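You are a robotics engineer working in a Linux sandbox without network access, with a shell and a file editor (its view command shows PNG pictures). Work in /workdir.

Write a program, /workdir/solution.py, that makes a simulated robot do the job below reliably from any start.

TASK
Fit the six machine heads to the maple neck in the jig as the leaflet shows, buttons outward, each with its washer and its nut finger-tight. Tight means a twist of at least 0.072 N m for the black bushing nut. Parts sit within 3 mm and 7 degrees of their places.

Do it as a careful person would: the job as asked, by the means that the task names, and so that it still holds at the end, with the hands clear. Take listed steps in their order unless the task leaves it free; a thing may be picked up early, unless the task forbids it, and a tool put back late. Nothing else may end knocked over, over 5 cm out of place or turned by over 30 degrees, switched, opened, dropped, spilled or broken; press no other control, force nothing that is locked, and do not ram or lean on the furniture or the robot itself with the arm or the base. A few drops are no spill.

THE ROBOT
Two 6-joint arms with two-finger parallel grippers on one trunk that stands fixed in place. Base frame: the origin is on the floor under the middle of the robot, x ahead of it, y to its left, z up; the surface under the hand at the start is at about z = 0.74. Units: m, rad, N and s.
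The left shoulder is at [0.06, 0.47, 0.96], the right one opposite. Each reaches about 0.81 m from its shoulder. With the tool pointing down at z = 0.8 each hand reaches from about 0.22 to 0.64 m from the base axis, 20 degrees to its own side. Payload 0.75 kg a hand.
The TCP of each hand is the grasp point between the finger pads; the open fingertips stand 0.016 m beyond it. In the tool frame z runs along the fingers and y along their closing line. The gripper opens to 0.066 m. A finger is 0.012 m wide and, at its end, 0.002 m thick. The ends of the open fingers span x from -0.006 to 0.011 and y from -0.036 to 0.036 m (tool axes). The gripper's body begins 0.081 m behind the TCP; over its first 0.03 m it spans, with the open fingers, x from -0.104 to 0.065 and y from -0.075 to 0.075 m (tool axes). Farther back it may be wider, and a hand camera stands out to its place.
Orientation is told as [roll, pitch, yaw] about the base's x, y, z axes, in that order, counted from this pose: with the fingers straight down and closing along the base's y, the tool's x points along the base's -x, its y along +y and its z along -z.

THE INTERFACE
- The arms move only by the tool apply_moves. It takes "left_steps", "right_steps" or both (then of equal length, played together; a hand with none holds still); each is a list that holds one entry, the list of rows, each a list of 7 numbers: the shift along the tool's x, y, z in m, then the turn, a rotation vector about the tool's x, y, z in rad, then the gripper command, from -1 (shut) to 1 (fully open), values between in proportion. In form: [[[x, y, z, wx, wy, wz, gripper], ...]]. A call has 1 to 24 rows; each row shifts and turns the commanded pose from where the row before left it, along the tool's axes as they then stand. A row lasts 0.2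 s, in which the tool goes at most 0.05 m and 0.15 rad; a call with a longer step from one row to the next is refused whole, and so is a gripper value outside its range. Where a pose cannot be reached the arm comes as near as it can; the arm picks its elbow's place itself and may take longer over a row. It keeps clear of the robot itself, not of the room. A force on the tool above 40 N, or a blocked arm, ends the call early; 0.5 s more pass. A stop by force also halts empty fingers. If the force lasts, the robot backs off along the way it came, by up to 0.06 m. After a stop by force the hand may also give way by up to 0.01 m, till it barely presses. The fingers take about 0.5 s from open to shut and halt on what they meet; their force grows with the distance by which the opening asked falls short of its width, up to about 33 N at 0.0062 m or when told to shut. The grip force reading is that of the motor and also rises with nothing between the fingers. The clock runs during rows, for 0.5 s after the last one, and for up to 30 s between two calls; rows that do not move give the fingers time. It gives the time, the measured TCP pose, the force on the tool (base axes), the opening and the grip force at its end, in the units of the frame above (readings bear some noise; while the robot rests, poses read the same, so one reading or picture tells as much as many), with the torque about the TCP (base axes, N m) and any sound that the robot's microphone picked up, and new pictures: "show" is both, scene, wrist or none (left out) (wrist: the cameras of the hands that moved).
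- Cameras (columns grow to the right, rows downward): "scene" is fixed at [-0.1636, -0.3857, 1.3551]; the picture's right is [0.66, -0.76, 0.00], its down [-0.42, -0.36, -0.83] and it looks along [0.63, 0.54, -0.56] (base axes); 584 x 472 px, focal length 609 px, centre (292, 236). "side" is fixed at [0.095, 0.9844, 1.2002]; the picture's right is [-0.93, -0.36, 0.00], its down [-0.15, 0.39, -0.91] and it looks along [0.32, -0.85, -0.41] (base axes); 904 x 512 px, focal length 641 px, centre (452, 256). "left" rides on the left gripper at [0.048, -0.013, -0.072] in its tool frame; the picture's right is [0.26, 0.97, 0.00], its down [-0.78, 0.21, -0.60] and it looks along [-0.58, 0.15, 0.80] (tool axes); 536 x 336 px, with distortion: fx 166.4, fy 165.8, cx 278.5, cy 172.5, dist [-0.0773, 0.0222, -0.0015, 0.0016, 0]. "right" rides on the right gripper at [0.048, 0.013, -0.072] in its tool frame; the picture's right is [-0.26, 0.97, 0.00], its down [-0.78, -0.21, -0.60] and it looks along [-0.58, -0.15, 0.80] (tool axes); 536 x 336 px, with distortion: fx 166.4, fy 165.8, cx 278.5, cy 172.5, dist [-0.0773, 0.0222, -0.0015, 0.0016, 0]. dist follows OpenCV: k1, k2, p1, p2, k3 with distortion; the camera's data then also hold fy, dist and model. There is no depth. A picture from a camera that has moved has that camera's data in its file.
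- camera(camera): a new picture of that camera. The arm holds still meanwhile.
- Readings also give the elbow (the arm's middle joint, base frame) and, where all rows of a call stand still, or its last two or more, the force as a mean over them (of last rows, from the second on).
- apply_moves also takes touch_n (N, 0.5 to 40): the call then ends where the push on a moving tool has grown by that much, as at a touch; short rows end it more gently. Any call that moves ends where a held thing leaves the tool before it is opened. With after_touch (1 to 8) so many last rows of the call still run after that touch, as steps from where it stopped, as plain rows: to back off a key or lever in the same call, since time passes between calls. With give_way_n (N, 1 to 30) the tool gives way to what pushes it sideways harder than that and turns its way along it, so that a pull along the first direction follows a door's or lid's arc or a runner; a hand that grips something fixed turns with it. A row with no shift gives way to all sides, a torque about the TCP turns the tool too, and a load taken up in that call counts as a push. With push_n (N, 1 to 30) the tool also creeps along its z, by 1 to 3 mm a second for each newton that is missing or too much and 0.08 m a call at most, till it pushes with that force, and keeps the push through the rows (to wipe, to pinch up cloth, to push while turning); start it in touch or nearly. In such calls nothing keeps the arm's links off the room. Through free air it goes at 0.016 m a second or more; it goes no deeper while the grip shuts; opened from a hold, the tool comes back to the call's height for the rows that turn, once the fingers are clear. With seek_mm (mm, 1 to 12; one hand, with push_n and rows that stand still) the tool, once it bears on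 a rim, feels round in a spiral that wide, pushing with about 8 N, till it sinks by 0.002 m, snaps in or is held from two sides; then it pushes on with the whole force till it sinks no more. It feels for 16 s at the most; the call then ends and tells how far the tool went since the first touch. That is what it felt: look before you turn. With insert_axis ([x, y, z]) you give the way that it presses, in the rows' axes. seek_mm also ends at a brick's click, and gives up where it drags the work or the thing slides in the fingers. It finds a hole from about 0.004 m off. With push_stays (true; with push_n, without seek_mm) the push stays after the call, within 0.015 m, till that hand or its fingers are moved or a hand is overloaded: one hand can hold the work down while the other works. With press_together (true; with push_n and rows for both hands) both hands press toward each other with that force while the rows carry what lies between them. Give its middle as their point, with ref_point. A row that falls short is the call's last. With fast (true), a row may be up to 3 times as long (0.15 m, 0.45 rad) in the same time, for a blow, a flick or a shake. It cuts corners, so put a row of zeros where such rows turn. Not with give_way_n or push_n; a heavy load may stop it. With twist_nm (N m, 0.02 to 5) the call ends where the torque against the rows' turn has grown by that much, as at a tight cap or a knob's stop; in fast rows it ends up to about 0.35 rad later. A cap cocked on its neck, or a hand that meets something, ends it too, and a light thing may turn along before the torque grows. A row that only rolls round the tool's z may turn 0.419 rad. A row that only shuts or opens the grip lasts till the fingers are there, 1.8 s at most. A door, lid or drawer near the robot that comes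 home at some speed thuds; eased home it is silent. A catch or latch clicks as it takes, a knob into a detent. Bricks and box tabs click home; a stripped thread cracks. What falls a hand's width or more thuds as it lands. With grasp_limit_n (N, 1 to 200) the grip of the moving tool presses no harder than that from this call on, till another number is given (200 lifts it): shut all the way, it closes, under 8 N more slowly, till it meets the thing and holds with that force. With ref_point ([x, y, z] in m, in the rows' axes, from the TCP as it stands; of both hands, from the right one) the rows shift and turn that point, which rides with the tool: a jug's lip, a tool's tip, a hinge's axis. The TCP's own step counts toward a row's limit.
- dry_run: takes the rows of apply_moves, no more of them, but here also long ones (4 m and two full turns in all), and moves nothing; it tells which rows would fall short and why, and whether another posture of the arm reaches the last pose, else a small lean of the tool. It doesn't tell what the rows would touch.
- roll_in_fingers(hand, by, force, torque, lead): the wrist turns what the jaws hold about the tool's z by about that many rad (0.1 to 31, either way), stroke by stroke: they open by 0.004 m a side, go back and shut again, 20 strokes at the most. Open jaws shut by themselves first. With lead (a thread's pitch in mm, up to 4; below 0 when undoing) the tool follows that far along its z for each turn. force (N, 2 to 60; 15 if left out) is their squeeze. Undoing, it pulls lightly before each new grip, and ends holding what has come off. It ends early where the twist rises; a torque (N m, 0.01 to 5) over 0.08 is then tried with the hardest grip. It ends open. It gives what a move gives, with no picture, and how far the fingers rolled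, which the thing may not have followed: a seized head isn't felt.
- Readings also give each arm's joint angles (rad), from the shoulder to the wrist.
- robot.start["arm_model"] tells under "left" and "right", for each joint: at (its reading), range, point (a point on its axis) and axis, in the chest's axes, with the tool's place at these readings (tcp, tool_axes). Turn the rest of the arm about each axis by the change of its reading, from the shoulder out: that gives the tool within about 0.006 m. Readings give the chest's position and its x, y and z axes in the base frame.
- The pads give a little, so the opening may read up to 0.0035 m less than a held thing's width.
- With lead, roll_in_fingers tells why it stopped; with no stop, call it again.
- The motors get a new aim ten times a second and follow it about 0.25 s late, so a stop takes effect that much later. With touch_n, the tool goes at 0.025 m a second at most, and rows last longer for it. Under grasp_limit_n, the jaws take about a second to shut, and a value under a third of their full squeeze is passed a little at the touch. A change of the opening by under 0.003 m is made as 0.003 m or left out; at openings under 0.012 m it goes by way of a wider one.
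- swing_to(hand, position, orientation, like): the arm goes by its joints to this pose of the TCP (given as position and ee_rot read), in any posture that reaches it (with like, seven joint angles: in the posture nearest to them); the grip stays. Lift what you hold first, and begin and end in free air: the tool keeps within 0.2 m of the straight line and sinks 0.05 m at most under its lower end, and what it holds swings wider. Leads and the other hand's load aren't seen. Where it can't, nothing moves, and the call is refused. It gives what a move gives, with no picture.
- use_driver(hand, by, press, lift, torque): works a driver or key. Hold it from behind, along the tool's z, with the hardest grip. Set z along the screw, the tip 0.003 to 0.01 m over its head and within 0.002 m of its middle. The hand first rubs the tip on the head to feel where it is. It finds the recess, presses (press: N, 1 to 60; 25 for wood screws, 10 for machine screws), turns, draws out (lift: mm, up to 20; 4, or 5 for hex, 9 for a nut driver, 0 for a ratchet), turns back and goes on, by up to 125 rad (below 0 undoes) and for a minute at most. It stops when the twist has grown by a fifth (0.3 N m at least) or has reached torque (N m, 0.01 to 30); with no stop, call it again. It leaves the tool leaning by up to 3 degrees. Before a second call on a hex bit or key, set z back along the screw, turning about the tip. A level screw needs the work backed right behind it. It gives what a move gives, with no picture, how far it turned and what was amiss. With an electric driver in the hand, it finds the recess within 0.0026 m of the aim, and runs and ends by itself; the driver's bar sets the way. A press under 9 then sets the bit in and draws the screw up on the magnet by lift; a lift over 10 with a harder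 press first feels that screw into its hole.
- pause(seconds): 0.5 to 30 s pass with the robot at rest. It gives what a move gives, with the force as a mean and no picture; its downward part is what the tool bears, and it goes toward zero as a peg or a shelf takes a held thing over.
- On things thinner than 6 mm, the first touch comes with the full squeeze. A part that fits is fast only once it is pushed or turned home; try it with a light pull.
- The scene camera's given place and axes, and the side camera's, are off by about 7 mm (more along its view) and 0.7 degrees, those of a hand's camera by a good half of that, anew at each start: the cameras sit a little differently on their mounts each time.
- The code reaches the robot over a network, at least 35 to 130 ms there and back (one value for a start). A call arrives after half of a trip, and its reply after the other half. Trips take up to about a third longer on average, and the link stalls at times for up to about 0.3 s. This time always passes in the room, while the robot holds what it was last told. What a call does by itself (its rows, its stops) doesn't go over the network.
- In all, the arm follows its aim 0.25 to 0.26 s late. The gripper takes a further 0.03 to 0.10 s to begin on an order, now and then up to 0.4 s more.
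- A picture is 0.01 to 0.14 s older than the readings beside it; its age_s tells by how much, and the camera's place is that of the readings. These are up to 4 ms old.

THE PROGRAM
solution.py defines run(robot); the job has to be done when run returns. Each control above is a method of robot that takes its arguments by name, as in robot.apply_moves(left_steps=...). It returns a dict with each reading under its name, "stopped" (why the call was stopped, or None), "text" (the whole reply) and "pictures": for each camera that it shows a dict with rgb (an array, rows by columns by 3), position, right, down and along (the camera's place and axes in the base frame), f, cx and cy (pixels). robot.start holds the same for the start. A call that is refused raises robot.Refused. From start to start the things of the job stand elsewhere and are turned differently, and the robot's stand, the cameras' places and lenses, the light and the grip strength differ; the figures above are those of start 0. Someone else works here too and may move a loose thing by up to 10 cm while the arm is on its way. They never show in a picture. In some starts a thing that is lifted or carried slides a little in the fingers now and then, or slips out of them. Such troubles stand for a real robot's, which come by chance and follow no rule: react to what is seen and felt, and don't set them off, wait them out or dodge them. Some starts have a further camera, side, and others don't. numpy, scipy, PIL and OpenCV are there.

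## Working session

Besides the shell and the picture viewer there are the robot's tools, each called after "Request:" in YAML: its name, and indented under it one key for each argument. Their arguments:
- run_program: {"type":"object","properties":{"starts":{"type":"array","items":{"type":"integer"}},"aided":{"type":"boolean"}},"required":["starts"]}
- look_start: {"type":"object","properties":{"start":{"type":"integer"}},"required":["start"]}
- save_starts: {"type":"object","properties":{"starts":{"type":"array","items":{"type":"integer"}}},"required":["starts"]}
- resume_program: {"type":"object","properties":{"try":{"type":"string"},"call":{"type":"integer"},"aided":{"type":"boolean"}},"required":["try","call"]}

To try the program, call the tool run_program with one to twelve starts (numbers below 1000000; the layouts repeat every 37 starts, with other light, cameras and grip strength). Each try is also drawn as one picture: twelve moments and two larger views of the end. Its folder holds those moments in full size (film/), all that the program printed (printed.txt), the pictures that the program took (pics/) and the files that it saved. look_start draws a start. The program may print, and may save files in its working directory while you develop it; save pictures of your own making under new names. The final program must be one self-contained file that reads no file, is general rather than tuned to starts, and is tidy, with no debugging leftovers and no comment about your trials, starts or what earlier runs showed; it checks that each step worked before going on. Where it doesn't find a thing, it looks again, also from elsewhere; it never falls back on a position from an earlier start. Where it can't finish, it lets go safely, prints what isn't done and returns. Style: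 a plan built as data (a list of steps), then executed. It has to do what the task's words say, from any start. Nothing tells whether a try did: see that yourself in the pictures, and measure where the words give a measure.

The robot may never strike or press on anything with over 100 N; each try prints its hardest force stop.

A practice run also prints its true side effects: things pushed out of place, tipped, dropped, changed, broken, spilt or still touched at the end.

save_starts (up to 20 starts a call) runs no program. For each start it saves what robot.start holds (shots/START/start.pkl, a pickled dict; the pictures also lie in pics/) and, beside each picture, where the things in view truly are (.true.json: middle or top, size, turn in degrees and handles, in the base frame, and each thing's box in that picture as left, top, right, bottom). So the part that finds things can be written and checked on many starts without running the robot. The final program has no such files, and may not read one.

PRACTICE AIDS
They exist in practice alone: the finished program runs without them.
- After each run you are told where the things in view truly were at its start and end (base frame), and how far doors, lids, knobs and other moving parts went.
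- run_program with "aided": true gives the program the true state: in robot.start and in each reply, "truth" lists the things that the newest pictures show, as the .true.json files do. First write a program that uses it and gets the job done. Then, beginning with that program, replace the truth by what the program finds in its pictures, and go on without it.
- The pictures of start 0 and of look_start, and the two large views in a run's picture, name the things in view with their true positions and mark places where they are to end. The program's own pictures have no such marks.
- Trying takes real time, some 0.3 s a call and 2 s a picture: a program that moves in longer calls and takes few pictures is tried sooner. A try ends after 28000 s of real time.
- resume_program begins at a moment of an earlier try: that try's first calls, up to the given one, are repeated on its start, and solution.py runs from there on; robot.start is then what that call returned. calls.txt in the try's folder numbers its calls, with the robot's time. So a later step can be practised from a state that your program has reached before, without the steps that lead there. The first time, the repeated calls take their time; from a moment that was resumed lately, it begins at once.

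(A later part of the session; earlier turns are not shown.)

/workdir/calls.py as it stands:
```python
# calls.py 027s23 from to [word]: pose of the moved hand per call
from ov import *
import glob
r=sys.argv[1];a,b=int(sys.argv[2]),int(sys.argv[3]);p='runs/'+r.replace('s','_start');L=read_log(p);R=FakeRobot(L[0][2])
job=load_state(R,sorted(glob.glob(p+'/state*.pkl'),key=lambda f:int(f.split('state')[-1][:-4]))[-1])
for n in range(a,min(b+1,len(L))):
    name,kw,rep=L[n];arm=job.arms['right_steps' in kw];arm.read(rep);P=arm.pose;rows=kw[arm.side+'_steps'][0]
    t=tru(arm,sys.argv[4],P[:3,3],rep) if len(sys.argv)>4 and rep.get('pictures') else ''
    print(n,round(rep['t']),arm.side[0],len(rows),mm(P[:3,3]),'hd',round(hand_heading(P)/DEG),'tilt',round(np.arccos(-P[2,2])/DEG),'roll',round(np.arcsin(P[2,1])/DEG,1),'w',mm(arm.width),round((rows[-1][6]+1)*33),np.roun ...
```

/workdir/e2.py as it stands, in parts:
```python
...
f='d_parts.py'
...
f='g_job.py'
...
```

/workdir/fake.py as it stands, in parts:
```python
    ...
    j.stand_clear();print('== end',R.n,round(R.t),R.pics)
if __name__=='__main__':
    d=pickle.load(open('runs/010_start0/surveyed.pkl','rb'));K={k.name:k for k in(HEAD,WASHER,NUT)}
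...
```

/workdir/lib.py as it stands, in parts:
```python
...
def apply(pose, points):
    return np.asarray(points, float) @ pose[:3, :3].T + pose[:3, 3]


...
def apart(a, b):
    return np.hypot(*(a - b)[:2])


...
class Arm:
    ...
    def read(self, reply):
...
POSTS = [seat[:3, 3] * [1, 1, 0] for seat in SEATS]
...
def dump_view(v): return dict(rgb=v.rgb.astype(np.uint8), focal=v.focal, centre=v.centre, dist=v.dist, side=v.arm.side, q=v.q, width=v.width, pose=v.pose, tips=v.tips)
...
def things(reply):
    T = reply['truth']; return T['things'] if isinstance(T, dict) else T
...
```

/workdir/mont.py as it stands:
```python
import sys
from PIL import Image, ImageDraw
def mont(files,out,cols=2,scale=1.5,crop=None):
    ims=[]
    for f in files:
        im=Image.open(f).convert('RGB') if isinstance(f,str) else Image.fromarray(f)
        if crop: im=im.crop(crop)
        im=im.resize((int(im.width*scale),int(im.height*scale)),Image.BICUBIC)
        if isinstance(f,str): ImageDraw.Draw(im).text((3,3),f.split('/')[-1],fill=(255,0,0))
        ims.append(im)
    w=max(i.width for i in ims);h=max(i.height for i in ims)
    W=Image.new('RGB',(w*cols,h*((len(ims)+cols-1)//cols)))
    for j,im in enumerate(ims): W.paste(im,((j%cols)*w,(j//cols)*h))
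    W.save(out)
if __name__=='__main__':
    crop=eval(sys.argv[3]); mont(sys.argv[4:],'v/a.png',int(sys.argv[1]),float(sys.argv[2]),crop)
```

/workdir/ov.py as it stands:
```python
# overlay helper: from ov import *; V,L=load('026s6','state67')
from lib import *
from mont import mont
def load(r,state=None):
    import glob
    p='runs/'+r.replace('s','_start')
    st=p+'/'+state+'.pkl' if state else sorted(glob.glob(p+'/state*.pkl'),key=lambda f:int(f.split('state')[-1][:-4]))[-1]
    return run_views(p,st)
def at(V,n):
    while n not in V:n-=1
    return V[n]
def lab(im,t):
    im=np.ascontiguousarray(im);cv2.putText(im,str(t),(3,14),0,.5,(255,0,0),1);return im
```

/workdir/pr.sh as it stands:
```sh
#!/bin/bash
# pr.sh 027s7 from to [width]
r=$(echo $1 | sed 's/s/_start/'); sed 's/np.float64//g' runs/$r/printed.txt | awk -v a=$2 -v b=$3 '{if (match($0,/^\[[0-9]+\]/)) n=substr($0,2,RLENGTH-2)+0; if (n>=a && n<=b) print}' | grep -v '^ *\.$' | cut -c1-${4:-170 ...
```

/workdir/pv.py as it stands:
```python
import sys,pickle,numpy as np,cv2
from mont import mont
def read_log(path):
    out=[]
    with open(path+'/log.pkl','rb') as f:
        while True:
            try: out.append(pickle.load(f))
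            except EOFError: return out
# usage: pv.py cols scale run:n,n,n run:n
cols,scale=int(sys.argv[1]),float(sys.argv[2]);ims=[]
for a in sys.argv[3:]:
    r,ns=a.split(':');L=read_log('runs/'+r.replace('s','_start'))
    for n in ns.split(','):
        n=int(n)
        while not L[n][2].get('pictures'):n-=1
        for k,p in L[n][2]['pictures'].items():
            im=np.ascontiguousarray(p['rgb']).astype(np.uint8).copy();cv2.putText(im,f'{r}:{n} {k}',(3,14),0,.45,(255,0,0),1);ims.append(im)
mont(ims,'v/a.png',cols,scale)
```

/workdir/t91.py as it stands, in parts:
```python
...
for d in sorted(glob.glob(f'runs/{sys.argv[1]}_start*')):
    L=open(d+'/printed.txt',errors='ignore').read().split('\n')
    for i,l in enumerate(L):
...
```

```bash
cd /workdir && ./pr.sh 031s44 50 140 220 | head -40; echo ...; ./pr.sh 031s44 240 345 220 | head -80
```

```text
[53]   at seat [21.7, 42.0, 12.0] 0.94 [0.2, -0.0, 0.1] 7.7 ([35.8, 48.7, 58.8], -88.0, 3)
[64]     [1.3, 0.3, 7.6, -0.4, -0.4, -0.1] [0.3 3.1 0.6] ([37.8, 46.7, 41.8], -88.0, 1)
seat machine head 1: the left hand does not reach [0. 0. 0.]
[64] == recover 208 real 264
[67]   in hand [-0.3, -0.0, -0.1] [-1. -1. -1.] 0.94 7.7 [-131.1, 89.2, 38.5] ([-124.2, 106.7, 60.8], -29.0, 2)
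[70]   touch [0.1, 0.3, 1.9] [-0.  -3.2 -1.1]
[71]   touch [0.1, 0.3, 1.8] [ 0.3 -3.5 -1.5]
[74] == keep the neck off the plate 226 real 281
[74] == seat machine head 1 226 real 281
[74] carry machine head 5.3 right 48 90 -58 [-130.1, 90.4, 0.0] [22.0, 42.0, 12.0]
[79]   hover [0.2, 0.3, 0.0] 0.74 0.83 ([-123.2, 107.7, 22.8], -31.0, 0)
[84]   gripped 7.4 [14.1, -0.5, 13.9] [14.8, -0.4, 13.0]
[85]   in hand [-0.1, -0.2, 0.2] [ 0. -2. -0.] 0.92 7.4 [-130.4, 90.6, 12.6] ([-123.2, 106.7, 35.8], -31.0, 0)
[89]   at seat [21.5, 41.8, 12.1] 0.96 [0.1, -0.1, 0.1] 7.4 ([37.8, 45.7, 68.8], -91.0, 2)
[93]     [-0.4, -0.2, 7.2, -0.1, 0.1, 0.2] [-0.2 -0.8  0.4] ([35.8, 45.7, 41.8], -91.0, 2)
[94]     [0.8, 0.3, 0.7, 0.0, -0.2, -0.2] [-0.1 -1.9  0.1] ([36.8, 45.7, 35.8], -92.0, 2)
[102] == seat machine head 2 292 real 330
[102] carry machine head 6.4 left 6 352 -35 [-112.0, 377.3, 0.4] [-115.0, 120.0, 0.0]
[105]   hover [0.1, -0.1, -0.0] 0.89 0.83 ([-106.3, 395.7, 22.8], -26.0, 0)
[110]   gripped 7.7 [2.0, -0.6, 16.0] [1.2, -0.4, 15.3]
[111]   in hand [0.6, 0.0, 0.1] [-1.  1.  1.] 0.98 7.7 [-111.7, 378.0, 13.6] ([-106.3, 395.7, 36.8], -26.0, 0)
[113]   in hand [-0.0, -0.1, -0.2] [ 1.  0. -0.] 0.87 7.7 [-117.6, 118.8, 38.3] ([-105.2, 130.7, 60.8], -60.0, 1)
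[116]   touch [-0.9, 1.9, -0.0] [ 0.1 -3.8 -2.4]
[117]   touch [-0.7, 1.8, -0.3] [-0.1 -6.1 -4. ]
[120] carry machine head 3.3 right 42 68 -30 [-115.8, 122.0, -0.0] [22.0, 0.0, 12.0]
[124]   hover [0.1, -0.0, -0.0] 0.8 0.88 ([-103.2, 133.7, 22.8], -60.0, 0)
[129]   gripped 7.7 [11.4, -0.9, 13.8] [11.5, -1.0, 13.8]
[130]   in hand [0.8, -0.0, -0.1] [0. 0. 2.] 0.95 7.7 [-117.9, 121.0, 9.7] ([-105.2, 131.7, 32.8], -61.0, 1)
[134]   at seat [21.8, -0.2, 12.0] 0.95 [0.0, 0.0, 0.1] 7.7 ([36.8, 2.7, 68.8], -91.0, 1)
[137]     [-0.2, 0.0, 7.4, -0.1, 0.4, 0.0] [-0.3 -1.   0.3] ([35.8, 2.7, 42.8], -91.0, 1)
[138]     [0.4, 0.3, 0.0, 0.1, -0.0, 0.2] [-0.  -2.7 -0.1] ([35.8, 3.7, 35.8], -91.0, 1)
...
[241]   hover [-0.2, 0.2, -0.0] 0.86 0.81 ([-116.2, 92.7, 22.8], 91.0, 0)
[246]   gripped 7.7 [4.8, -1.7, 14.6] [6.8, -1.8, 14.8]
[247]   in hand [1.6, -0.1, 0.0] [-1.  2. -3.] 0.47 7.7 [-99.3, 91.2, 12.1] ([-116.2, 93.7, 33.8], 95.0, 2)
seat machine head 5: the machine head does not sit well in the fingers
[247] == recover 587 real 554
[249]   in hand [1.5, -0.1, 0.1] [-1.  1. -2.] 0.48 7.7 [-99.3, -62.0, 37.3] ([-113.1, -67.3, 59.8], 125.0, 2)
[252]   touch [-1.8, -2.1, 16.7] [ 0.3 -1.1 -0.4]
[253]   touch [-3.6, -3.8, 7.0] [ 0.3 -1.7  0.3]
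[254]   touch [-2.7, -3.0, 1.1] [ 0.2 -3.1 -0.3]
[255]   touch [-2.4, -2.7, 0.8] [ 0.5 -4.5 -1.4]
[261] looked round [-100.0, -60.0, -0.4] [0, 0, 0] [('nut', [-41.6, -139.7, -0.0], (1.0), ''), ('nut', [-89.2, -96.5, -0.6], (1.0), ''), ('nut', [-96.1, 16.2, -0.2], (1.0), ''), ('sher', [-123.6, -23.1, -0.1], (1.0), '')
[261] == keep the neck off the plate 610 real 580
[261] == seat machine head 5 610 real 580
[261] carry machine head 5.6 left 12 225 98 [-113.6, 486.2, 0.1] [-100.0, 90.0, 0.0]
[265]   hover [-0.3, -0.2, -0.0] 0.89 0.92 ([-113.4, 505.7, 22.8], -8.0, 0)
[270]   gripped 7.7 [3.7, 0.3, 17.4] [3.3, -0.7, 17.5]
[271]   in hand [-0.1, -0.0, -0.2] [-0.  1. -0.] 0.88 7.7 [-114.8, 486.8, 14.2] ([-114.4, 506.7, 37.8], -8.0, 1)
[274]   in hand [-0.1, 0.0, -0.1] [ 0. -0. -0.] 0.88 7.7 [-103.3, 88.7, 38.6] ([-120.2, 92.7, 61.8], 90.0, 1)
[277]   touch [-0.3, -0.7, 0.3] [ 0.2 -5.6 -3.7]
[278]   touch [-0.1, -0.9, 0.3] [-0.2 -5.7 -3.3]
[281] carry machine head 1.9 right 30 45 0 [-100.0, 88.7, 0.0] [-22.0, 0.0, 12.0]
[286]   hover [0.2, 0.2, -0.0] 0.83 0.86 ([-117.2, 92.7, 22.8], 92.0, 0)
[291]   gripped 7.7 [8.5, 1.4, 16.5] [10.6, 1.0, 16.0]
[292]   in hand [-0.6, -0.0, -0.2] [ 1.  3. -1.] 0.87 7.7 [-99.5, 87.4, 11.0] ([-116.2, 90.7, 34.8], 91.0, 0)
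[296]   at seat [-21.9, -0.1, 12.0] 0.64 [0.0, 0.0, 0.1] 7.7 ([-37.2, 2.7, 70.8], 89.0, 4)
[299]     [0.2, 0.0, 6.1, -0.1, 0.2, -0.1] [ 0.4 -0.7  0.3] ([-40.2, 2.7, 40.8], 89.0, 4)
[300]     [-0.9, -0.9, 2.7, -0.2, 0.3, -0.2] [ 0.3 -3.3 -0.1] ([-39.2, 3.7, 37.8], 89.0, 4)
[301]     [-0.7, -0.8, 0.2, 0.3, 0.3, -0.1] [ 0.2 -3.  -1.6] ([-39.2, 2.7, 35.8], 90.0, 3)
[302]     [-0.9, -1.2, 0.1, -0.1, 0.2, 0.1] [-0.3 -2.4 -1.4] ([-38.2, 2.7, 35.8], 90.0, 3)
[310]   shows machine head [22.0, 42.0] 0.82 ([36.8, 44.7, 34.8], -92.0, 0)
[310]   shows machine head [-22.0, 42.0] 0.74 ([-39.2, 44.7, 34.8], 92.0, 0)
[310]   shows machine head [-22.0, 0.0] 0.81 ([-38.2, 3.7, 34.8], 90.0, 0)
[310] == seat machine head 6 718 real 661
[310] hook 11.3 right 45 42 [29.7, -28.0, 17.4] [16.0, -27.7, 0.0]
[323]    swoop 5 [4.4, 3.7, 20.9] [-0.6  1.8]
[326]   touch [-5.4, -4.0, 16.0] [-0.2 -0.4 -0.5]
[327]   touch [-3.9, -0.6, 8.6] [ 0.  -7.4 -2.8]
[328]   touch [-2.3, 1.6, 7.1] [ 0.8 -8.9 -3.5]
[329]   touch [-1.3, 1.4, 7.0] [ 0.2 -8.9 -5.1]
[330]   dragged [-16.5, 29.7, 7.0] [ 3.2 -7.8 -3.1]
[334] looked round [49.7, -62.7, 0.4] [0, 0, 0] [('head', [29.1, 51.8, 2.8], (0.76), '')]
seat machine head 6: no machine head is found within reach
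[334] == recover 761 real 710
[334] == keep the neck off the plate 761 real 710
[334] == seat machine head 6 761 real 710
seat machine head 6: no hand reaches [0. 0. 0.]
[334] == recover 761 real 712
[334] == keep the neck off the plate 761 real 712
[334] == seat machine head 6 761 real 712
seat machine head 6: no hand reaches [0. 0. 0.]
[334] == recover 761 real 714
[334] == keep the neck off the plate 761 real 714
[334] == seat machine head 6 761 real 714
seat machine head 6: no hand reaches [0. 0. 0.]
[334] == recover 761 real 716
[334] == keep the neck off the plate 761 real 716
[334] == seat machine head 6 761 real 716
seat machine head 6: no hand reaches [0. 0. 0.]
[334] == recover 761 real 718
[334] == keep the neck off the plate 761 real 718
[334] == seat machine head 6 761 real 718
seat machine head 6: no hand reaches [0. 0. 0.]
[334] == recover 761 real 720
[334] == keep the neck off the plate 761 real 720
[334] == seat machine head 6 761 real 720
seat machine head 6: no hand reaches [0. 0. 0.]
[334] == recover 761 real 723
[334] == keep the neck off the plate 761 real 723
[334] == seat machine head 6 761 real 723
seat machine head 6: no hand reaches [0. 0. 0.]
[334] == recover 761 real 725
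[334] == stand clear 761 real 725
Not done: seat machine head 6, refine the calibration, lay the heel on its rest, lower the neck over the posts, align the neck, fit washer 1, fit washer 2, fit washer 3, fit washer 4, fit washer 5, fit washer 6, start nu
[339] cpu 76
```

```bash
cd /workdir && ./pr.sh 031s39 337 415 210; python3 calls.py 031s39 344 370 washer | cut -c1-200
```

```text
[337] aligned? [0.8, -0.7, 24.8, -2.3, -2.1, 5.7] [-0.6, 239.3, 24.3] 0.99 ([2.2, 244.4, 38.3], -90.0, 0)
[337] == fit washer 1 764 real 654
[337] carry washer 0.4 right 6 52 -7 [-112.8, -101.0, -0.0] [22.0, -42.0, 38.0]
[340]   hover [-0.1, -0.0, -0.0] 0.98 1.0 ([-108.1, -96.1, 1.3], 95.0, 0)
[345]   touch [-0.4, -0.5, 0.4] [-0.1 -4.3 -2.1]
[345]   near [-0.2, -0.1, -0.0] 0.97
[346]   gripped 15.8 [1.7, 0.1, 0.8] [1.6, 0.3, 0.9]
fit washer 1: the right arm was stopped: stopped in row 12 (right hand): the held thing left the tool; the commanded pose is now the measured one
[350] == recover 790 real 675
[351] LOST washer [19.7, -40.3, 75.6] ([4.6, -31.5, 40.3], 68.0, 0)
[356] looked round [19.7, -40.3, 75.6] [0, 0, 0] []
[356] == fit washer 1 806 real 693
[362]    swoop 1 [1.4, 1.5, 8.3] [-0.3 -0.4]
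[365]   touch [-0.7, -1.3, -0.6] [-0.1 -4.3 -1.5]
[366]   touch [-0.6, -1.2, -0.6] [ 0.1 -4.9 -1.8]
[366]   pressed 6 45 [-0.6, -1.2, -0.6] [ 0.1 -4.9 -1.8] ([4.6, -31.5, 40.3], 68.0, 0)
[369]   on post washer [0.7, -0.5, 38.5] -2 0.52 ([4.6, -32.5, 40.3], 68.0, 0)
[369] == fit washer 2 835 real 720
[369] carry washer 1.2 left 18 300 15 [-104.0, -58.5, -0.2] [22.0, 0.0, 38.0]
[374]   hover [0.3, 0.2, -0.0] 0.98 0.98 ([-99.3, -53.1, 1.3], 88.0, 0)
[379]   touch [0.9, 0.2, 0.4] [ 0.2 -4.6 -2. ]
[379]   near [0.3, -0.0, -0.0] 0.91
[380]   gripped 15.6 [5.2, -0.6, 0.3] [5.4, -2.1, 0.4]
[384]   in hand [1.0, -0.0, 0.0] [-0. -3.  0.] 0.9 15.6 [23.2, 0.3, 76.2] ([27.4, 5.6, 77.3], 113.0, 0)
[391]    swoop 5 [1.3, -0.4, 4.3] [1.2 0.9]
[392]   over [-0.4, 0.9, 55.7] [ 0.4 -1.3 -0.9] ([26.4, 6.6, 56.3], 113.0, 0)
[398]   centred [-0.2, -0.3, 52.6] [-0.  -0.8  0.8] 15.6 ([26.4, 5.6, 53.3], 113.0, 0)
[401]   on post washer [0.1, 0.6, 38.4] -15 0.68 ([26.4, 6.6, 40.3], 113.0, 0)
[403]    swoop 0 [0.5, -0.4, 2.5] [0.2 0.2]
[406]   touch [-0.2, 0.0, 5.0] [0.1 1.7 0.1]
[407]   touch [-0.5, 0.3, 4.7] [-0.   1.2 -0.5]
[410]   touch [-1.6, 0.9, 0.6] [-0.2 -5.  -3.1]
[411]   touch [-1.6, 0.9, 0.6] [-0.3 -5.8 -2.6]
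[411]   pressed 12 315 [-1.6, 0.9, 0.6] [-0.3 -5.8 -2.6] ([27.4, 5.6, 40.3], 113.0, 0)
[414]   on post washer [0.8, 0.3, 38.5] -7 0.71 ([26.4, 5.6, 40.3], 113.0, 0)
[414] == fit washer 3 902 real 805
[414] carry washer 0.3 left 6 307 8 [-119.7, 79.7, -0.7] [22.0, 42.0, 38.0]
344 779 r 3 [-111.9, -100.0, 1.1] hd 52 tilt 6 roll 0.0 w 27.0 27 [ 0.1 -2.7 -0.3]    
345 780 r 2 [-112.0, -99.9, 1.0] hd 53 tilt 6 roll 0.1 w 27.0 27 [-0.1 -4.3 -2.1] P   ([-108.1, -96.1, 1.3], 95.0, 0)
346 782 r 1 [-111.8, -100.1, 1.0] hd 53 tilt 6 roll 0.1 w 15.8 0 [ 0.1 -5.2 -2.1]    
347 783 r 3 [-113.6, -102.7, 28.5] hd 53 tilt 5 roll 0.1 w 15.8 0 [-0.1  3.   1.3]    
348 785 r 6 [-100.8, -44.3, 27.8] hd 45 tilt 5 roll 0.1 w 15.8 0 [-0.1 -1.2  1.3]    
349 786 r 3 [-101.1, -45.4, 74.0] hd 45 tilt 5 roll -0.1 w 15.8 0 [-0.2  2.8  1.3]    
350 790 r 15 [19.6, -40.2, 75.7] hd 45 tilt 6 roll -0.0 w 0.4 0 [-0.1  0.5 -0.3] P stopped in row 12 (right hand): the held thing left the tool; the commanded pose is now th  ([4.6, -31.5, 40.3], 68.0
351 791 r 1 [19.7, -40.3, 75.6] hd 45 tilt 6 roll -0.1 w 23.4 23 [-0.2  0.2 -0.3]    
352 792 r 3 [18.9, -41.5, 95.6] hd 45 tilt 5 roll 0.1 w 23.4 23 [-0.1  3.   1.4]    
353 794 r 7 [32.8, -110.4, 115.5] hd 42 tilt 0 roll -0.1 w 66.0 66 [-0.1  3.1 -0. ] P   ([4.6, -31.5, 40.3], 68.0, 0)
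354 799 r 24 [-94.7, -374.7, 260.7] hd 0 tilt 0 roll -0.1 w 66.0 66 [-0.1  1.5 -0.9]    
355 805 l 24 [19.5, 52.8, 121.5] hd -45 tilt 8 roll -0.6 w 66.0 66 [-0.2 -1.8  0.6]    
356 806 l 4 [18.6, 38.3, 114.6] hd -46 tilt 9 roll -0.5 w 66.0 66 [-0.  -1.4  0.9] P   ([4.6, -31.5, 40.3], 68.0, 0)
357 817 l 24 [-88.8, 355.2, 260.7] hd -2 tilt 0 roll 0.0 w 66.0 66 [-0.2  2.1 -0.7]    
358 818 l 1 [-100.5, 364.5, 260.7] hd 0 tilt 0 roll 0.1 w 66.0 66 [ 0.3  1.5 -0.9]    
359 823 r 24 [32.1, -86.2, 110.6] hd 39 tilt 5 roll 0.3 w 12.0 12 [ 0.1 -1.3  0.7]    
360 825 r 6 [21.8, -39.8, 62.9] hd 45 tilt 6 roll 0.1 w 12.0 12 [-0.3 -1.1 -0.3]    
361 826 r 2 [25.3, -40.3, 55.4] hd 45 tilt 6 roll 0.1 w 12.0 12 [-0.5 -2.  -1.1]    
362 827 r 1 [24.8, -39.1, 55.8] hd 45 tilt 7 roll 0.5 w 12.0 12 [-0.1 -0.9 -0.7]    
363 828 r 4 [21.4, -42.3, 41.7] hd 45 tilt 5 roll 0.5 w 12.0 12 [-0.1 -1.5  0.7]    
364 830 r 2 [23.2, -41.3, 40.7] hd 45 tilt 6 roll 0.3 w 12.0 12 [ 0.2  2.7 -0.5]    
365 830 r 2 [22.7, -41.9, 39.9] hd 45 tilt 6 roll 0.1 w 12.0 12 [-0.1 -4.3 -1.5]    
366 832 r 2 [22.8, -41.8, 39.9] hd 45 tilt 6 roll 0.2 w 12.0 12 [ 0.1 -4.9 -1.8]    
367 833 r 5 [22.9, -41.6, 50.9] hd 45 tilt 5 roll -0.1 w 12.0 12 [0.3 2.8 1.2]    
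368 834 r 3 [22.5, -41.4, 76.9] hd 45 tilt 6 roll -0.1 w 26.8 27 [-0.   3.2  1.6]    
369 835 r 2 [22.7, -41.1, 77.4] hd 45 tilt 6 roll -0.1 w 26.8 27 [0.  2.5 1.3] P   ([4.6, -32.5, 40.3], 68.0, 0)
370 838 r 3 [22.6, -41.4, 113.6] hd 45 tilt 5 roll -0.2 w 26.8 27 [-0.3  3.1  1.4]    
```

```bash
cd /workdir && ./pr.sh 031s44 0 52 260; ./pr.sh 031s44 140 240 200 | grep -a 'carry\|==\|amiss\|looked\|shows'
```

```text
[0] == find the jig 0 real 0
[6] == calibrate the arms on the jig 23 real 31
[26] == find the parts 95 real 105
[39] neck [128.0, 62.0, 0.0] [126.5, 61.4, -0.0, -4.5, -2.6, 16.2] 0.99
[39] survey [0, 0, 0] []
[39] == make room round the jig 139 real 179
[39] == keep the neck off the plate 139 real 180
[39] == seat machine head 1 139 real 180
[39] carry machine head 6.2 left 48 246 76 [-129.4, 313.3, 0.1] [22.0, 42.0, 12.0]
[42]   hover [0.2, 0.1, -0.0] 0.85 0.82 ([-127.3, 301.7, 22.8], -166.0, 0)
[47]   gripped 7.7 [15.1, 1.1, 13.6] [15.3, -0.2, 13.4]
[48]   in hand [0.7, 0.1, 0.2] [-0. -2. -1.] 0.79 7.7 [-129.4, 312.9, 13.4] ([-126.3, 301.7, 36.8], -164.0, 0)
[146] == seat machine head 3 382 real 398
[146] carry machine head 3.2 left 36 105 -143 [-58.7, 652.8, -1.0] [-22.0, 42.0, 12.0]
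[170]   shows machine head [-22.0, 42.0] 0.76 ([-39.2, 44.7, 34.8], 92.0, 0)
[170] == seat machine head 4 433 real 440
[170] carry machine head 5.3 left 6 330 4 [-204.4, 295.4, -0.1] [-130.0, 90.0, 0.0]
[189] carry machine head 2.1 right 30 45 -15 [-129.0, 90.5, -0.0] [22.0, -42.0, 12.0]
[217]   shows machine head [22.0, 42.0] 0.83 ([36.8, 44.7, 34.8], -92.0, 0)
[217]   shows machine head [-22.0, 42.0] 0.73 ([-39.2, 44.7, 34.8], 92.0, 0)
[217] == seat machine head 5 528 real 509
[217] carry machine head 5.4 left 12 330 -12 [-155.4, 473.4, -0.8] [-100.0, 90.0, 0.0]
[236] carry machine head 2.0 right 30 45 0 [-98.9, 89.4, -0.0] [-22.0, 0.0, 12.0]
```

```bash
cd /workdir && cat t79.py; cat ov.py; python3 pv.py 2 1.5 031s39:350,356,369,414
```

```text
# zoom round a place in several calls: t79.py run x y z half n,n,n
from ov import *
r=sys.argv[1];P=np.array([float(x) for x in sys.argv[2:5]])*MM;half=float(sys.argv[5])*MM
V,L=load(r);ims=[]
for n in [int(x) for x in sys.argv[6].split(',')]:
    if n not in V:continue
    v=V[n];c=v.project(P[None])[0];s=max(12,int(half*166/np.linalg.norm(v.pose[:3,3]-P)))
    rgb=L[n][2]['pictures'][v.arm.side]['rgb'];M=np.array([[130/s,0,130-c[0]*130/s],[0,130/s,130-c[1]*130/s]])
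    ims.append(lab(cv2.warpAffine(np.ascontiguousarray(rgb),M,(260,260),flags=cv2.INTER_CUBIC),f'{n} {mm(v.pose[:3,3]-P)}'))
cols=min(4,len(ims))
while len(ims)%cols:ims.append(ims[0]*0)
cv2.imwrite('v/a.png',np.vstack([np.hstack(ims[i:i+cols]) for i in range(0,len(ims),cols)])[...,::-1])
# overlay helper: from ov import *; V,L=load('026s6','state67')
from lib import *
from mont import mont
def load(r,state=None):
    import glob
    p='runs/'+r.replace('s','_start')
    st=p+'/'+state+'.pkl' if state else sorted(glob.glob(p+'/state*.pkl'),key=lambda f:int(f.split('state')[-1][:-4]))[-1]
    return run_views(p,st)
def at(V,n):
    while n not in V:n-=1
    return V[n]
def lab(im,t):
    im=np.ascontiguousarray(im);cv2.putText(im,str(t),(3,14),0,.5,(255,0,0),1);return im
```

View /workdir/v/a.png

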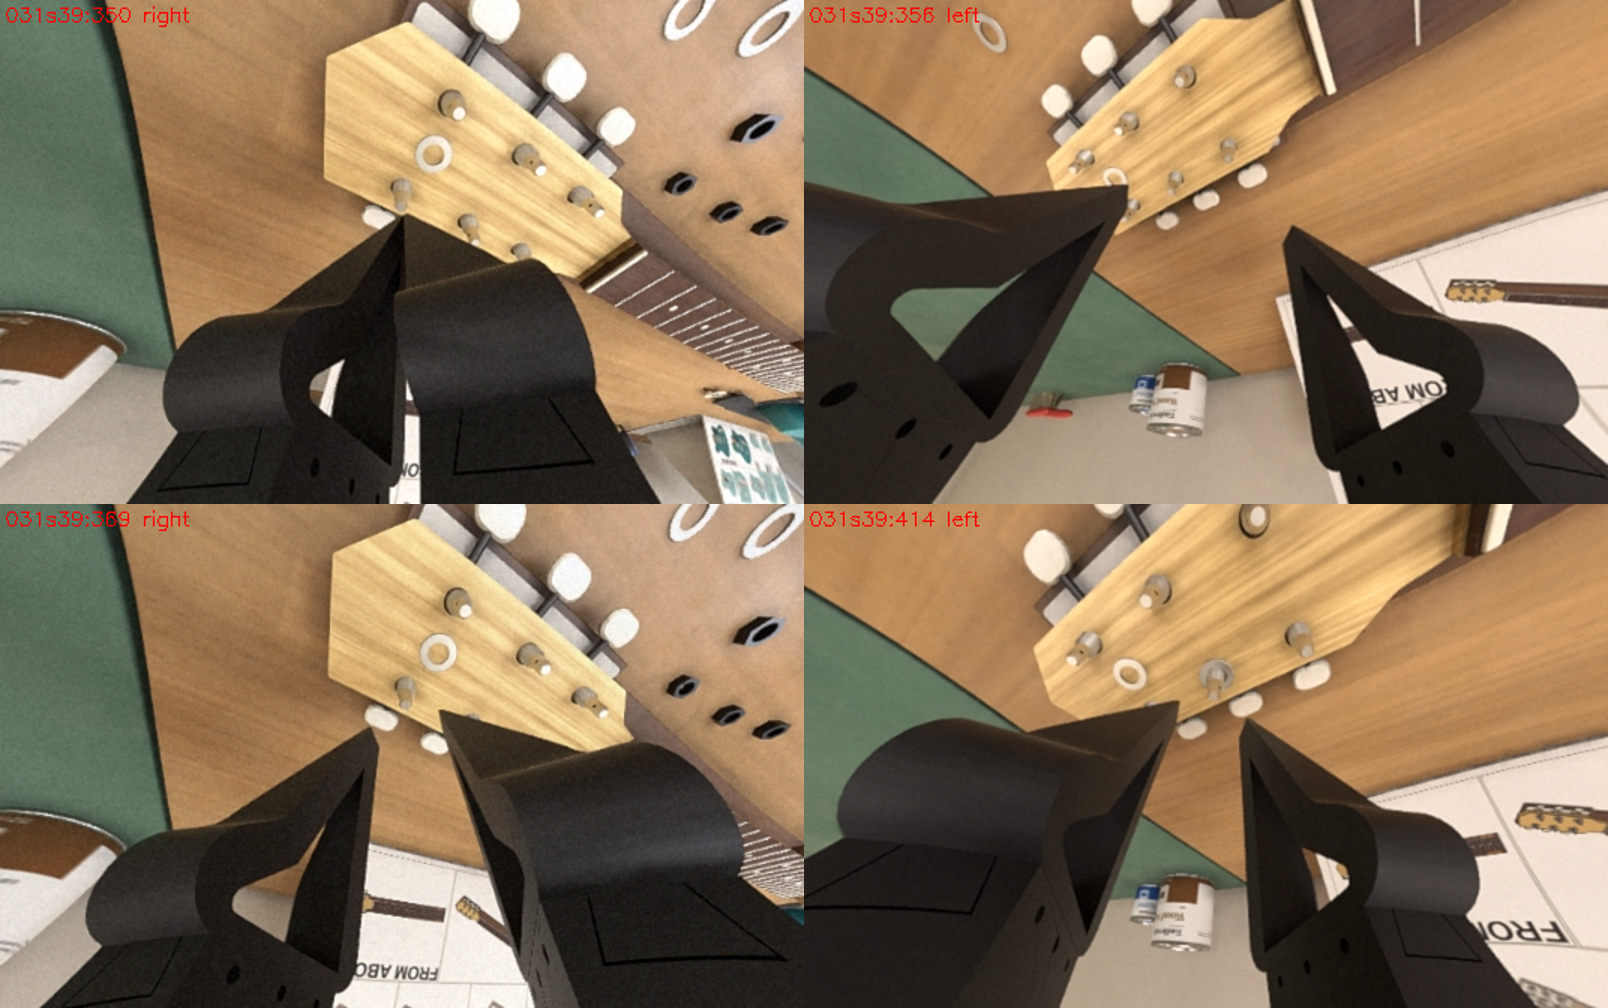

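```bash
cd /workdir && cat > t100.py <<'EOF'
# washer-on-post features on logged views: positives and bare posts
from ov import *
import glob,re,multiprocessing as mp
def states(p):
    S=sorted((int(f.split('state')[-1][:-4]),f) for f in glob.glob(p+'/state*.pkl'))
    return [(n,pickle.load(open(f,'rb'))) for n,f in S]
def work(p):
    r=p[5:].replace('_start','s');S=states(p)
    txt=open(p+'/printed.txt',errors='ignore').read()
    ns=sorted({int(m.group(1)) for m in re.finditer(r'\[(\d+)\]   on post washer',txt)})
    if not ns:return []
    V,L=load(r);out=[]
    for n in ns:
        v=at(V,n);before=[d for k,d in S if k<n][-1]['fitted'];after=[d for k,d in S if k>=n][0]['fitted']
        rep=L[n][2];T=[apply(v.arm.base,np.array(t['centre'])+(.0007,.0045,.0003)) for t in things(rep) if 'washer' in t['name']]
        tilts=[t['tilt'] for t in things(rep) if 'washer' in t['name']]
        cur=min(range(6),key=lambda k:apart(POSTS[k],v.tips[:3,3]))
        for k in range(6):
            near=[(t,ti) for t,ti in zip(T,tilts) if apart(t,POSTS[k])<.010 and t[2]>.035]
            state='bare' if not near else 'flat' if near[0][0][2]<.0415 and near[0][1]<4 else 'hang'
            out.append(dict(run=r,n=n,k=k,cur=k==cur,state=state,view=dump_view(v) if k==0 else None))
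    return out
if __name__=='__main__':
    with mp.Pool(4) as P:R=sum(P.map(work,sorted(glob.glob('runs/03[01]_start*'))),[])
    pickle.dump(R,open('v/washers.pkl','wb'));print(Counter((x['cur'],x['state']) for x in R))
EOF
nproc; free -g | head -2; time python3 t100.py
```

```text
2
               total        used        free      shared  buff/cache   available
Mem:               3           0           3           0           0           3
Counter({(False, 'bare'): 445, (False, 'flat'): 368, (True, 'flat'): 118, (True, 'hang'): 34, (False, 'hang'): 22, (True, 'bare'): 15})
real	0m5.438s
user	0m6.251s
sys	0m2.121s
```

```bash
cd /workdir && ./pr.sh 031s65 39 330 230 | grep -a -v 'touch\|swoop\|^\[[0-9]*\]     \[' | cut -c1-210 | head -100
```

```text
[39]   hover [0.3, 1.8, 0.0] 0.8 0.89 ([-181.9, 262.5, 23.6], 17.0, 0)
[44]   gripped 7.8 [6.2, -1.7, 17.8] [7.2, -0.6, 17.3]
[45]   in hand [-0.8, -0.1, -0.0] [-0.  1.  1.] 0.95 7.8 [-181.4, 247.2, 14.6] ([-180.9, 263.5, 39.6], 16.0, 0)
[49]   at seat [21.7, 42.1, 11.9] 0.87 [0.0, -0.1, 0.1] 7.8 ([41.6, 42.0, 69.6], -90.0, 1)
[62] == seat machine head 2 224 real 252
[62] carry machine head 3.4 left 0 352 28 [-127.0, 514.1, 0.6] [-130.0, 45.0, 0.0]
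[65]   hover [-0.1, -0.1, -0.0] 0.9 0.94 ([-124.4, 500.4, 23.6], 168.0, 0)
[70]   gripped 7.8 [0.9, 0.8, 16.1] [0.4, 1.3, 15.8]
[71]   in hand [-0.4, -0.1, -0.1] [-1.  1. -2.] 0.13 7.8 [-128.0, 512.8, 13.2] ([-127.4, 500.4, 24.6], 157.0, 2)
seat machine head 2: the machine head does not sit well in the fingers
[71] == recover 243 real 267
[74]   in hand [-0.6, -0.1, -0.1] [-1.  0. -1.] 0.09 7.8 [-133.4, 178.7, 41.3] ([-133.1, 167.4, 52.6], 157.0, 2)
[86] looked round [-130.0, 180.0, -0.4] [0, 0, 0] [('head', [-111.4, 238.1, -0.1], (1.0), ''), ('head', [-127.5, 180.3, -0.1], (0.97), ''), ('nut', [-69.0, 238.0, -0.7], (1.0), ''), ('nut', [-87.3, 187.9, -0.8]
[86] == keep the neck off the plate 268 real 291
[86] == seat machine head 2 268 real 291
[86] carry machine head 0.7 right 12 37 114 [-127.5, 180.3, -0.1] [22.0, 0.0, 12.0]
[89]   hover [-0.1, 0.4, -0.0] 0.87 0.91 ([-129.1, 168.4, 23.6], 157.0, 0)
[94]   gripped 7.8 [3.5, 0.7, 16.1] [3.4, 0.8, 16.0]
[95]   in hand [-0.4, -0.0, -0.0] [-1.  1.  2.] 0.88 7.8 [-127.6, 180.4, 14.9] ([-129.1, 168.4, 38.6], 156.0, 0)
seat machine head 2: the right arm was stopped: stopped in row 8 (right hand): the held thing left the tool; the commanded pose is now the measured one
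[97] == recover 296 real 312
[98] LOST machine head [-106.1, 122.6, 42.1] ([-103.2, 137.3, 25.6], -174.0, 0)
[102] looked round [-106.1, 122.6, 42.1] [1, 1, 0] [('head', [-111.3, 238.1, -0.5], (0.91), ''), ('nut', [-87.4, 187.8, -0.2], (1.0), ''), ('nut', [-93.3, 66.6, -0.1], (1.0), ''), ('sher', [-85.3, 10.3, -0.9], 
[102] == keep the neck off the plate 311 real 333
[108] == seat machine head 2 339 real 350
[108] carry machine head 3.1 left 0 352 -49 [-97.9, 331.9, -1.2] [-100.0, 120.0, 0.0]
[111]   hover [-0.6, -0.4, -0.0] 0.9 0.95 ([-90.7, 349.3, 23.6], -12.0, 0)
[116]   gripped 7.8 [-0.1, -0.4, 18.6] [1.2, 0.6, 18.5]
[117]   in hand [-1.4, 0.4, 0.3] [-1.  1.  0.] 0.87 7.8 [-99.0, 331.5, 12.9] ([-90.7, 349.3, 37.6], -12.0, 0)
[119]   in hand [0.1, 0.1, 0.1] [-0.  1. -1.] 0.95 7.8 [-102.3, 118.9, 40.9] ([-103.2, 137.3, 25.6], -174.0, 0)
seat machine head 2: the machine head does not come down on the bench
[123] == recover 370 real 375
[125]   in hand [-0.5, 0.0, -0.3] [2. 0. 5.] 0.64 7.8 [-129.0, 151.1, 39.5] ([-108.2, 148.3, 25.6], -178.0, 4)
[139] looked round [-130.0, 150.0, -0.4] [1, 1, 0] [('head', [-111.2, 238.0, 0.0], (0.98), ''), ('nut', [-69.3, 237.8, -0.0], (1.0), ''), ('sher', [-129.9, 91.8, -1.1], (1.0), ''), ('nut', [-93.3, 66.5, -0.0], 
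[139] == keep the neck off the plate 407 real 422
[139] == seat machine head 2 407 real 422
[139] carry machine head 3.2 left 0 352 -69 [-111.2, 238.0, 0.0] [-130.0, 90.0, 0.0]
[140]   hover [-0.1, -0.1, 0.0] 0.91 0.97 ([-115.9, 253.4, 23.6], 38.0, 0)
[145]   gripped 7.8 [0.1, 0.3, 18.2] [-0.2, 0.2, 17.4]
[146]   in hand [-0.1, 0.0, -0.0] [1. 1. 0.] 0.87 7.8 [-112.3, 238.9, 13.4] ([-116.9, 253.4, 38.6], 38.0, 0)
[148]   in hand [-1.2, -0.0, -0.0] [-1.  1.  3.] 0.17 7.8 [-132.4, 90.8, 38.5] ([-120.3, 108.4, 49.6], -30.0, 4)
seat machine head 2: the machine head does not come down on the bench
[155] == recover 446 real 449
[157]   in hand [-4.8, 0.0, -0.0] [ 1. -1. -2.] 0.36 7.8 [-133.9, 213.1, 40.1] ([-126.0, 230.4, 53.6], -8.0, 8)
[169] looked round [-130.0, 210.0, -0.4] [0, 0, 0] [('head', [-134.7, 216.1, -0.3], (1.0), ''), ('head', [-96.7, 148.8, -1.1], (0.94), ''), ('nut', [-68.8, 237.8, -0.9], (1.0), ''), ('nut', [-87.2, 187.7, -0.9]
[169] == keep the neck off the plate 467 real 470
[169] == seat machine head 2 467 real 470
[169] carry machine head 0.5 right 12 60 52 [-96.7, 148.8, -1.1] [22.0, 0.0, 12.0]
[172]   hover [-0.2, 1.4, -0.0] 0.77 0.79 ([-83.2, 139.3, 23.6], -142.0, 0)
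[177]   gripped 7.8 [4.7, 0.6, 20.3] [3.7, 0.8, 18.6]
[178]   in hand [0.9, -0.5, 0.9] [-0.  1.  1.] 0.68 7.8 [-95.8, 148.8, 11.5] ([-82.2, 138.3, 37.6], -143.0, 0)
[182]   at seat [22.2, 0.2, 12.1] 0.74 [0.0, -0.0, -0.3] 7.8 ([44.5, 0.0, 68.6], -89.0, 2)
[194] == seat machine head 3 531 real 517
[194] carry machine head 1.0 left 18 208 99 [-134.7, 216.1, -0.3] [-22.0, 42.0, 12.0]
[197]   hover [-0.0, -0.1, -0.0] 0.86 0.94 ([-127.0, 234.4, 23.6], -9.0, 0)
[202]   gripped 7.8 [5.8, 2.7, 15.5] [5.7, 2.3, 15.3]
[203]   in hand [0.2, 0.1, -0.2] [0. 2. 3.] 0.9 7.8 [-136.4, 218.8, 10.9] ([-128.0, 236.4, 35.6], -11.0, 1)
[207]   at seat [-22.2, 42.1, 12.2] 0.61 [0.0, 0.1, -0.0] 7.8 ([-33.4, 47.2, 66.6], 90.0, 3)
[223] == seat machine head 4 585 real 565
[223] carry machine head 3.4 left 0 337 -131 [-152.9, 436.0, -0.7] [-130.0, 150.0, 0.0]
[226]   hover [0.3, -0.1, 0.0] 0.92 0.94 ([-162.5, 435.5, 23.6], 102.0, 0)
[231]   gripped 7.8 [-0.5, -0.2, 17.6] [-1.1, -0.2, 17.0]
[232]   in hand [0.6, -0.2, 0.0] [ 0. -1. -0.] 0.98 7.8 [-153.4, 436.4, 12.1] ([-163.5, 436.5, 37.6], 102.0, 0)
[234]   in hand [0.2, -0.2, 0.1] [ 0. -0. -2.] 0.68 7.8 [-135.8, 153.4, 37.3] ([-122.1, 169.4, 62.6], -27.0, 0)
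seat machine head 4: the machine head does not come down on the bench
[238] == recover 618 real 594
[240]   in hand [1.2, -0.2, 0.2] [-1. -1. -3.] 0.43 7.8 [-129.9, 210.5, 38.1] ([-141.0, 218.4, 66.6], 77.0, 0)
[255] looked round [-130.0, 210.0, -0.4] [0, 0, 0] [('head', [-133.3, 215.4, 0.9], (1.0), ''), ('nut', [-68.9, 238.0, -0.7], (1.0), ''), ('sher', [-81.7, 160.6, -0.8], (1.0), ''), ('sher', [-129.8, 90.9, -0.5],
[255] == keep the neck off the plate 644 real 625
[255] == seat machine head 4 644 real 625
[255] carry machine head 1.3 right 18 75 -166 [-133.3, 215.4, 0.9] [22.0, -42.0, 12.0]
[258]   hover [-0.2, -0.5, -0.1] 0.85 0.86 ([-144.0, 221.4, 23.6], 76.0, 0)
[263]   gripped 7.8 [4.0, 0.5, 15.3] [3.9, 0.5, 15.3]
[264]   in hand [-0.4, -0.1, -0.4] [1. 3. 1.] 0.99 7.8 [-132.6, 215.3, 15.7] ([-143.0, 221.4, 39.6], 77.0, 0)
[268]   at seat [21.7, -41.7, 12.0] 0.9 [-0.1, -0.1, 0.3] 7.8 ([38.4, -43.0, 64.6], -89.0, 3)
[288]   shows machine head [-22.0, 42.0] 0.83 ([-33.4, 44.2, 35.6], 90.0, 0)
[288] == seat machine head 5 714 real 690
[288] carry machine head 3.4 left 30 221 109 [-190.1, 487.1, -1.4] [-22.0, 0.0, 12.0]
[291]   hover [-0.3, -1.4, 0.0] 0.85 0.87 ([-178.4, 503.5, 23.6], -19.0, 0)
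[296]   gripped 7.8 [12.5, 2.5, 16.7] [12.5, 2.5, 16.3]
[297]   in hand [0.4, 0.1, 0.2] [1. 1. 2.] 0.79 7.8 [-194.1, 487.9, 12.4] ([-180.4, 506.5, 37.6], -21.0, 1)
[301]   at seat [-22.1, -0.1, 12.0] 0.63 [0.1, 0.2, -0.0] 7.8 ([-34.5, 5.2, 68.6], 91.0, 1)
[318]   shows machine head [-22.0, 42.0] 0.84 ([-33.4, 44.2, 35.6], 90.0, 0)
[318] == seat machine head 6 776 real 739
[318] hook 10.2 right 105 24 [29.3, 44.9, 17.1] [27.7, -16.0, 0.0]
[327]   dragged [0.2, -1.2, -2.6] [ 0.4 -0.8  0.7]
```

```bash
cd /workdir && ./pr.sh 031s44 261 261 900 | grep -a looked; ./pr.sh 031s65 102 102 900 | grep -a looked;./pr.sh 031s65 139 139 900 | grep -a looked;./pr.sh 031s65 169 169 900 | grep -a looked; ./pr.sh 031s65 255 255 900 | grep -a looked;  ./pr.sh 031s65 327 430 400 | grep -a -v 'touch\|swoop\|== '; python3 pv.py 3 1.0 031s44:247,259,261 031s65:99,102,137,139,253,255
```

```text
[261] looked round [-100.0, -60.0, -0.4] [0, 0, 0] [('nut', [-41.6, -139.7, -0.0], (1.0), ''), ('nut', [-89.2, -96.5, -0.6], (1.0), ''), ('nut', [-96.1, 16.2, -0.2], (1.0), ''), ('sher', [-123.6, -23.1, -0.1], (1.0), ''), ('sher', [-122.1, 50.7, -0.5], (1.0), ''), ('sher', [-121.9, -141.2, -1.0], (1.0), ''), ('sher', [-181.6, -1.0, -0.9], (1.0), '')]
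[102] looked round [-106.1, 122.6, 42.1] [1, 1, 0] [('head', [-111.3, 238.1, -0.5], (0.91), ''), ('nut', [-87.4, 187.8, -0.2], (1.0), ''), ('nut', [-93.3, 66.6, -0.1], (1.0), ''), ('sher', [-85.3, 10.3, -0.9], (1.0), ''), ('sher', [-130.0, 91.7, -0.4], (1.0), '')]
[139] looked round [-130.0, 150.0, -0.4] [1, 1, 0] [('head', [-111.2, 238.0, 0.0], (0.98), ''), ('nut', [-69.3, 237.8, -0.0], (1.0), ''), ('sher', [-129.9, 91.8, -1.1], (1.0), ''), ('nut', [-93.3, 66.5, -0.0], (0.97), '')]
[169] looked round [-130.0, 210.0, -0.4] [0, 0, 0] [('head', [-134.7, 216.1, -0.3], (1.0), ''), ('head', [-96.7, 148.8, -1.1], (0.94), ''), ('nut', [-68.8, 237.8, -0.9], (1.0), ''), ('nut', [-87.2, 187.7, -0.9], (1.0), ''), ('sher', [-81.8, 160.4, -0.7], (1.0), ''), ('sher', [-129.9, 90.9, -0.4], (1.0), '')]
[255] looked round [-130.0, 210.0, -0.4] [0, 0, 0] [('head', [-133.3, 215.4, 0.9], (1.0), ''), ('nut', [-68.9, 238.0, -0.7], (1.0), ''), ('sher', [-81.7, 160.6, -0.8], (1.0), ''), ('sher', [-129.8, 90.9, -0.5], (1.0), ''), ('nut', [-87.1, 187.8, -1.1], (0.97), '')]
[327]   dragged [0.2, -1.2, -2.6] [ 0.4 -0.8  0.7]
[331] looked round [63.9, 24.9, 0.1] [1, 0, 0] []
seat machine head 6: no machine head is found within reach
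[344] survey [0, 0, 0] [('head', [-121.3, 146.5, 9.9], (0.78), 'leans')]
[344] carry machine head 5.9 right 48 68 0 [-121.3, 146.5, 9.9] [-121.3, 146.5, 9.9]
[347]   hover [-0.6, -0.0, -0.1] 0.62 0.62 ([-112.2, 121.3, 10.6], -23.0, 90)
seat machine head 6: the right hand does not reach [-0.1  0.1  0. ]
[348] carry machine head 5.9 right 48 68 0 [-121.9, 146.4, 9.9] [-121.9, 146.4, 9.9]
[350]   hover [0.1, 0.0, -0.1] 0.6 0.62 ([-112.2, 121.3, 10.6], -23.0, 90)
seat machine head 6: the right hand does not reach [-0.1  0.1  0. ]
[350] carry machine head 5.9 right 48 68 0 [-121.8, 146.5, 9.8] [-121.8, 146.5, 9.8]
[352]   hover [0.2, 0.2, -0.1] 0.62 0.63 ([-112.2, 121.3, 10.6], -23.0, 90)
seat machine head 6: the right hand does not reach [-0.1  0.1  0. ]
[354] carry machine head 5.9 right 48 68 0 [-121.7, 146.6, 9.8] [-121.7, 146.6, 9.8]
[356]   hover [-0.0, 0.4, -0.1] 0.62 0.69 ([-112.2, 121.3, 10.6], -23.0, 90)
seat machine head 6: the right hand does not reach [-0.1  0.1  0. ]
[357] carry machine head 5.9 right 48 68 0 [-121.7, 147.1, 9.7] [-121.7, 147.1, 9.7]
[359]   hover [0.3, -0.2, -0.1] 0.62 0.71 ([-112.2, 121.3, 10.6], -23.0, 90)
seat machine head 6: the right hand does not reach [-0.1  0.1  0. ]
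[359] carry machine head 12.0 right 0 60 0 [-121.3, 146.9, 9.6] [-121.3, 146.9, 9.6]
[363]   hover [-0.4, -0.4, -0.0] 0.74 0.82 ([-112.2, 121.3, 10.6], -23.0, 90)
[371]   near [0.5, 1.7, 0.0] 0.71
[378]   near [0.5, 0.8, 0.0] 0.66
[379]   gripped 7.8 [-23.6, -1.6, -9.7] [-23.7, -1.8, -9.7]
[381]   in hand [0.0, 0.0, 0.0] [0. 0. 0.] 0.0 7.4 [-129.3, 44.4, 49.9] ([-106.4, 27.3, 50.6], -144.0, 90)
[395] looked round [-130.0, 45.0, 10.3] [0, 0, 0] [('sher', [-118.6, -52.3, -1.1], (1.0), ''), ('sher', [-78.6, -43.5, 0.3], (1.0), ''), ('sher', [-129.6, 90.8, -1.1], (1.0), ''), ('sher', [-85.3, 10.3, 0.5], (1.0), ''), ('nut', [-93.3, 66.4, -0.1], (0.98), '')]
[395] hook 10.7 left -45 30 [29.6, 45.4, 17.4] [27.7, 16.0, 0.0]
[402]   dragged [-1.5, 2.8, -2.7] [-0.  -1.5  0.7]
[411] looked round [64.3, 65.4, 0.4] [0, 0, 0] []
seat machine head 6: no machine head is found within reach
[411] carry machine head 0.3 right 0 142 179 [-95.0, 32.2, 1.2] [-22.0, -42.0, 12.0]
[415]   hover [1.0, 2.0, 0.0] 0.07 0.0 ([-108.4, 26.3, 10.6], 10.0, 90)
[418] looked round [-95.0, 32.2, 1.2] [0, 0, 0] [('nut', [-93.1, 66.4, -0.0], (1.0), ''), ('sher', [-119.0, -52.2, -1.2], (1.0), ''), ('sher', [-85.3, 10.2, 0.4], (1.0), ''), ('sher', [-129.9, 91.5, -1.0], (1.0), ''), ('sher', [-78.4, -43.5, -0.8], (1.0), '')]
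seat machine head 6: the machine head is not where it was
Not done: seat machine head 6, refine the calibration, lay the heel on its rest, lower the neck over the posts, align the neck, fit washer 1, fit washer 2, fit washer 3, fit washer 4, fit washer 5, fit washer 6, start nut 1, tighten nut 1, start nut 2, tighten nut 2, start nut 3, tighten nut 3, start nut 4, tighten nut 4, start nut 5, tighten nut 5, start nut 6, tighten nut 6
[422] cpu 165
```

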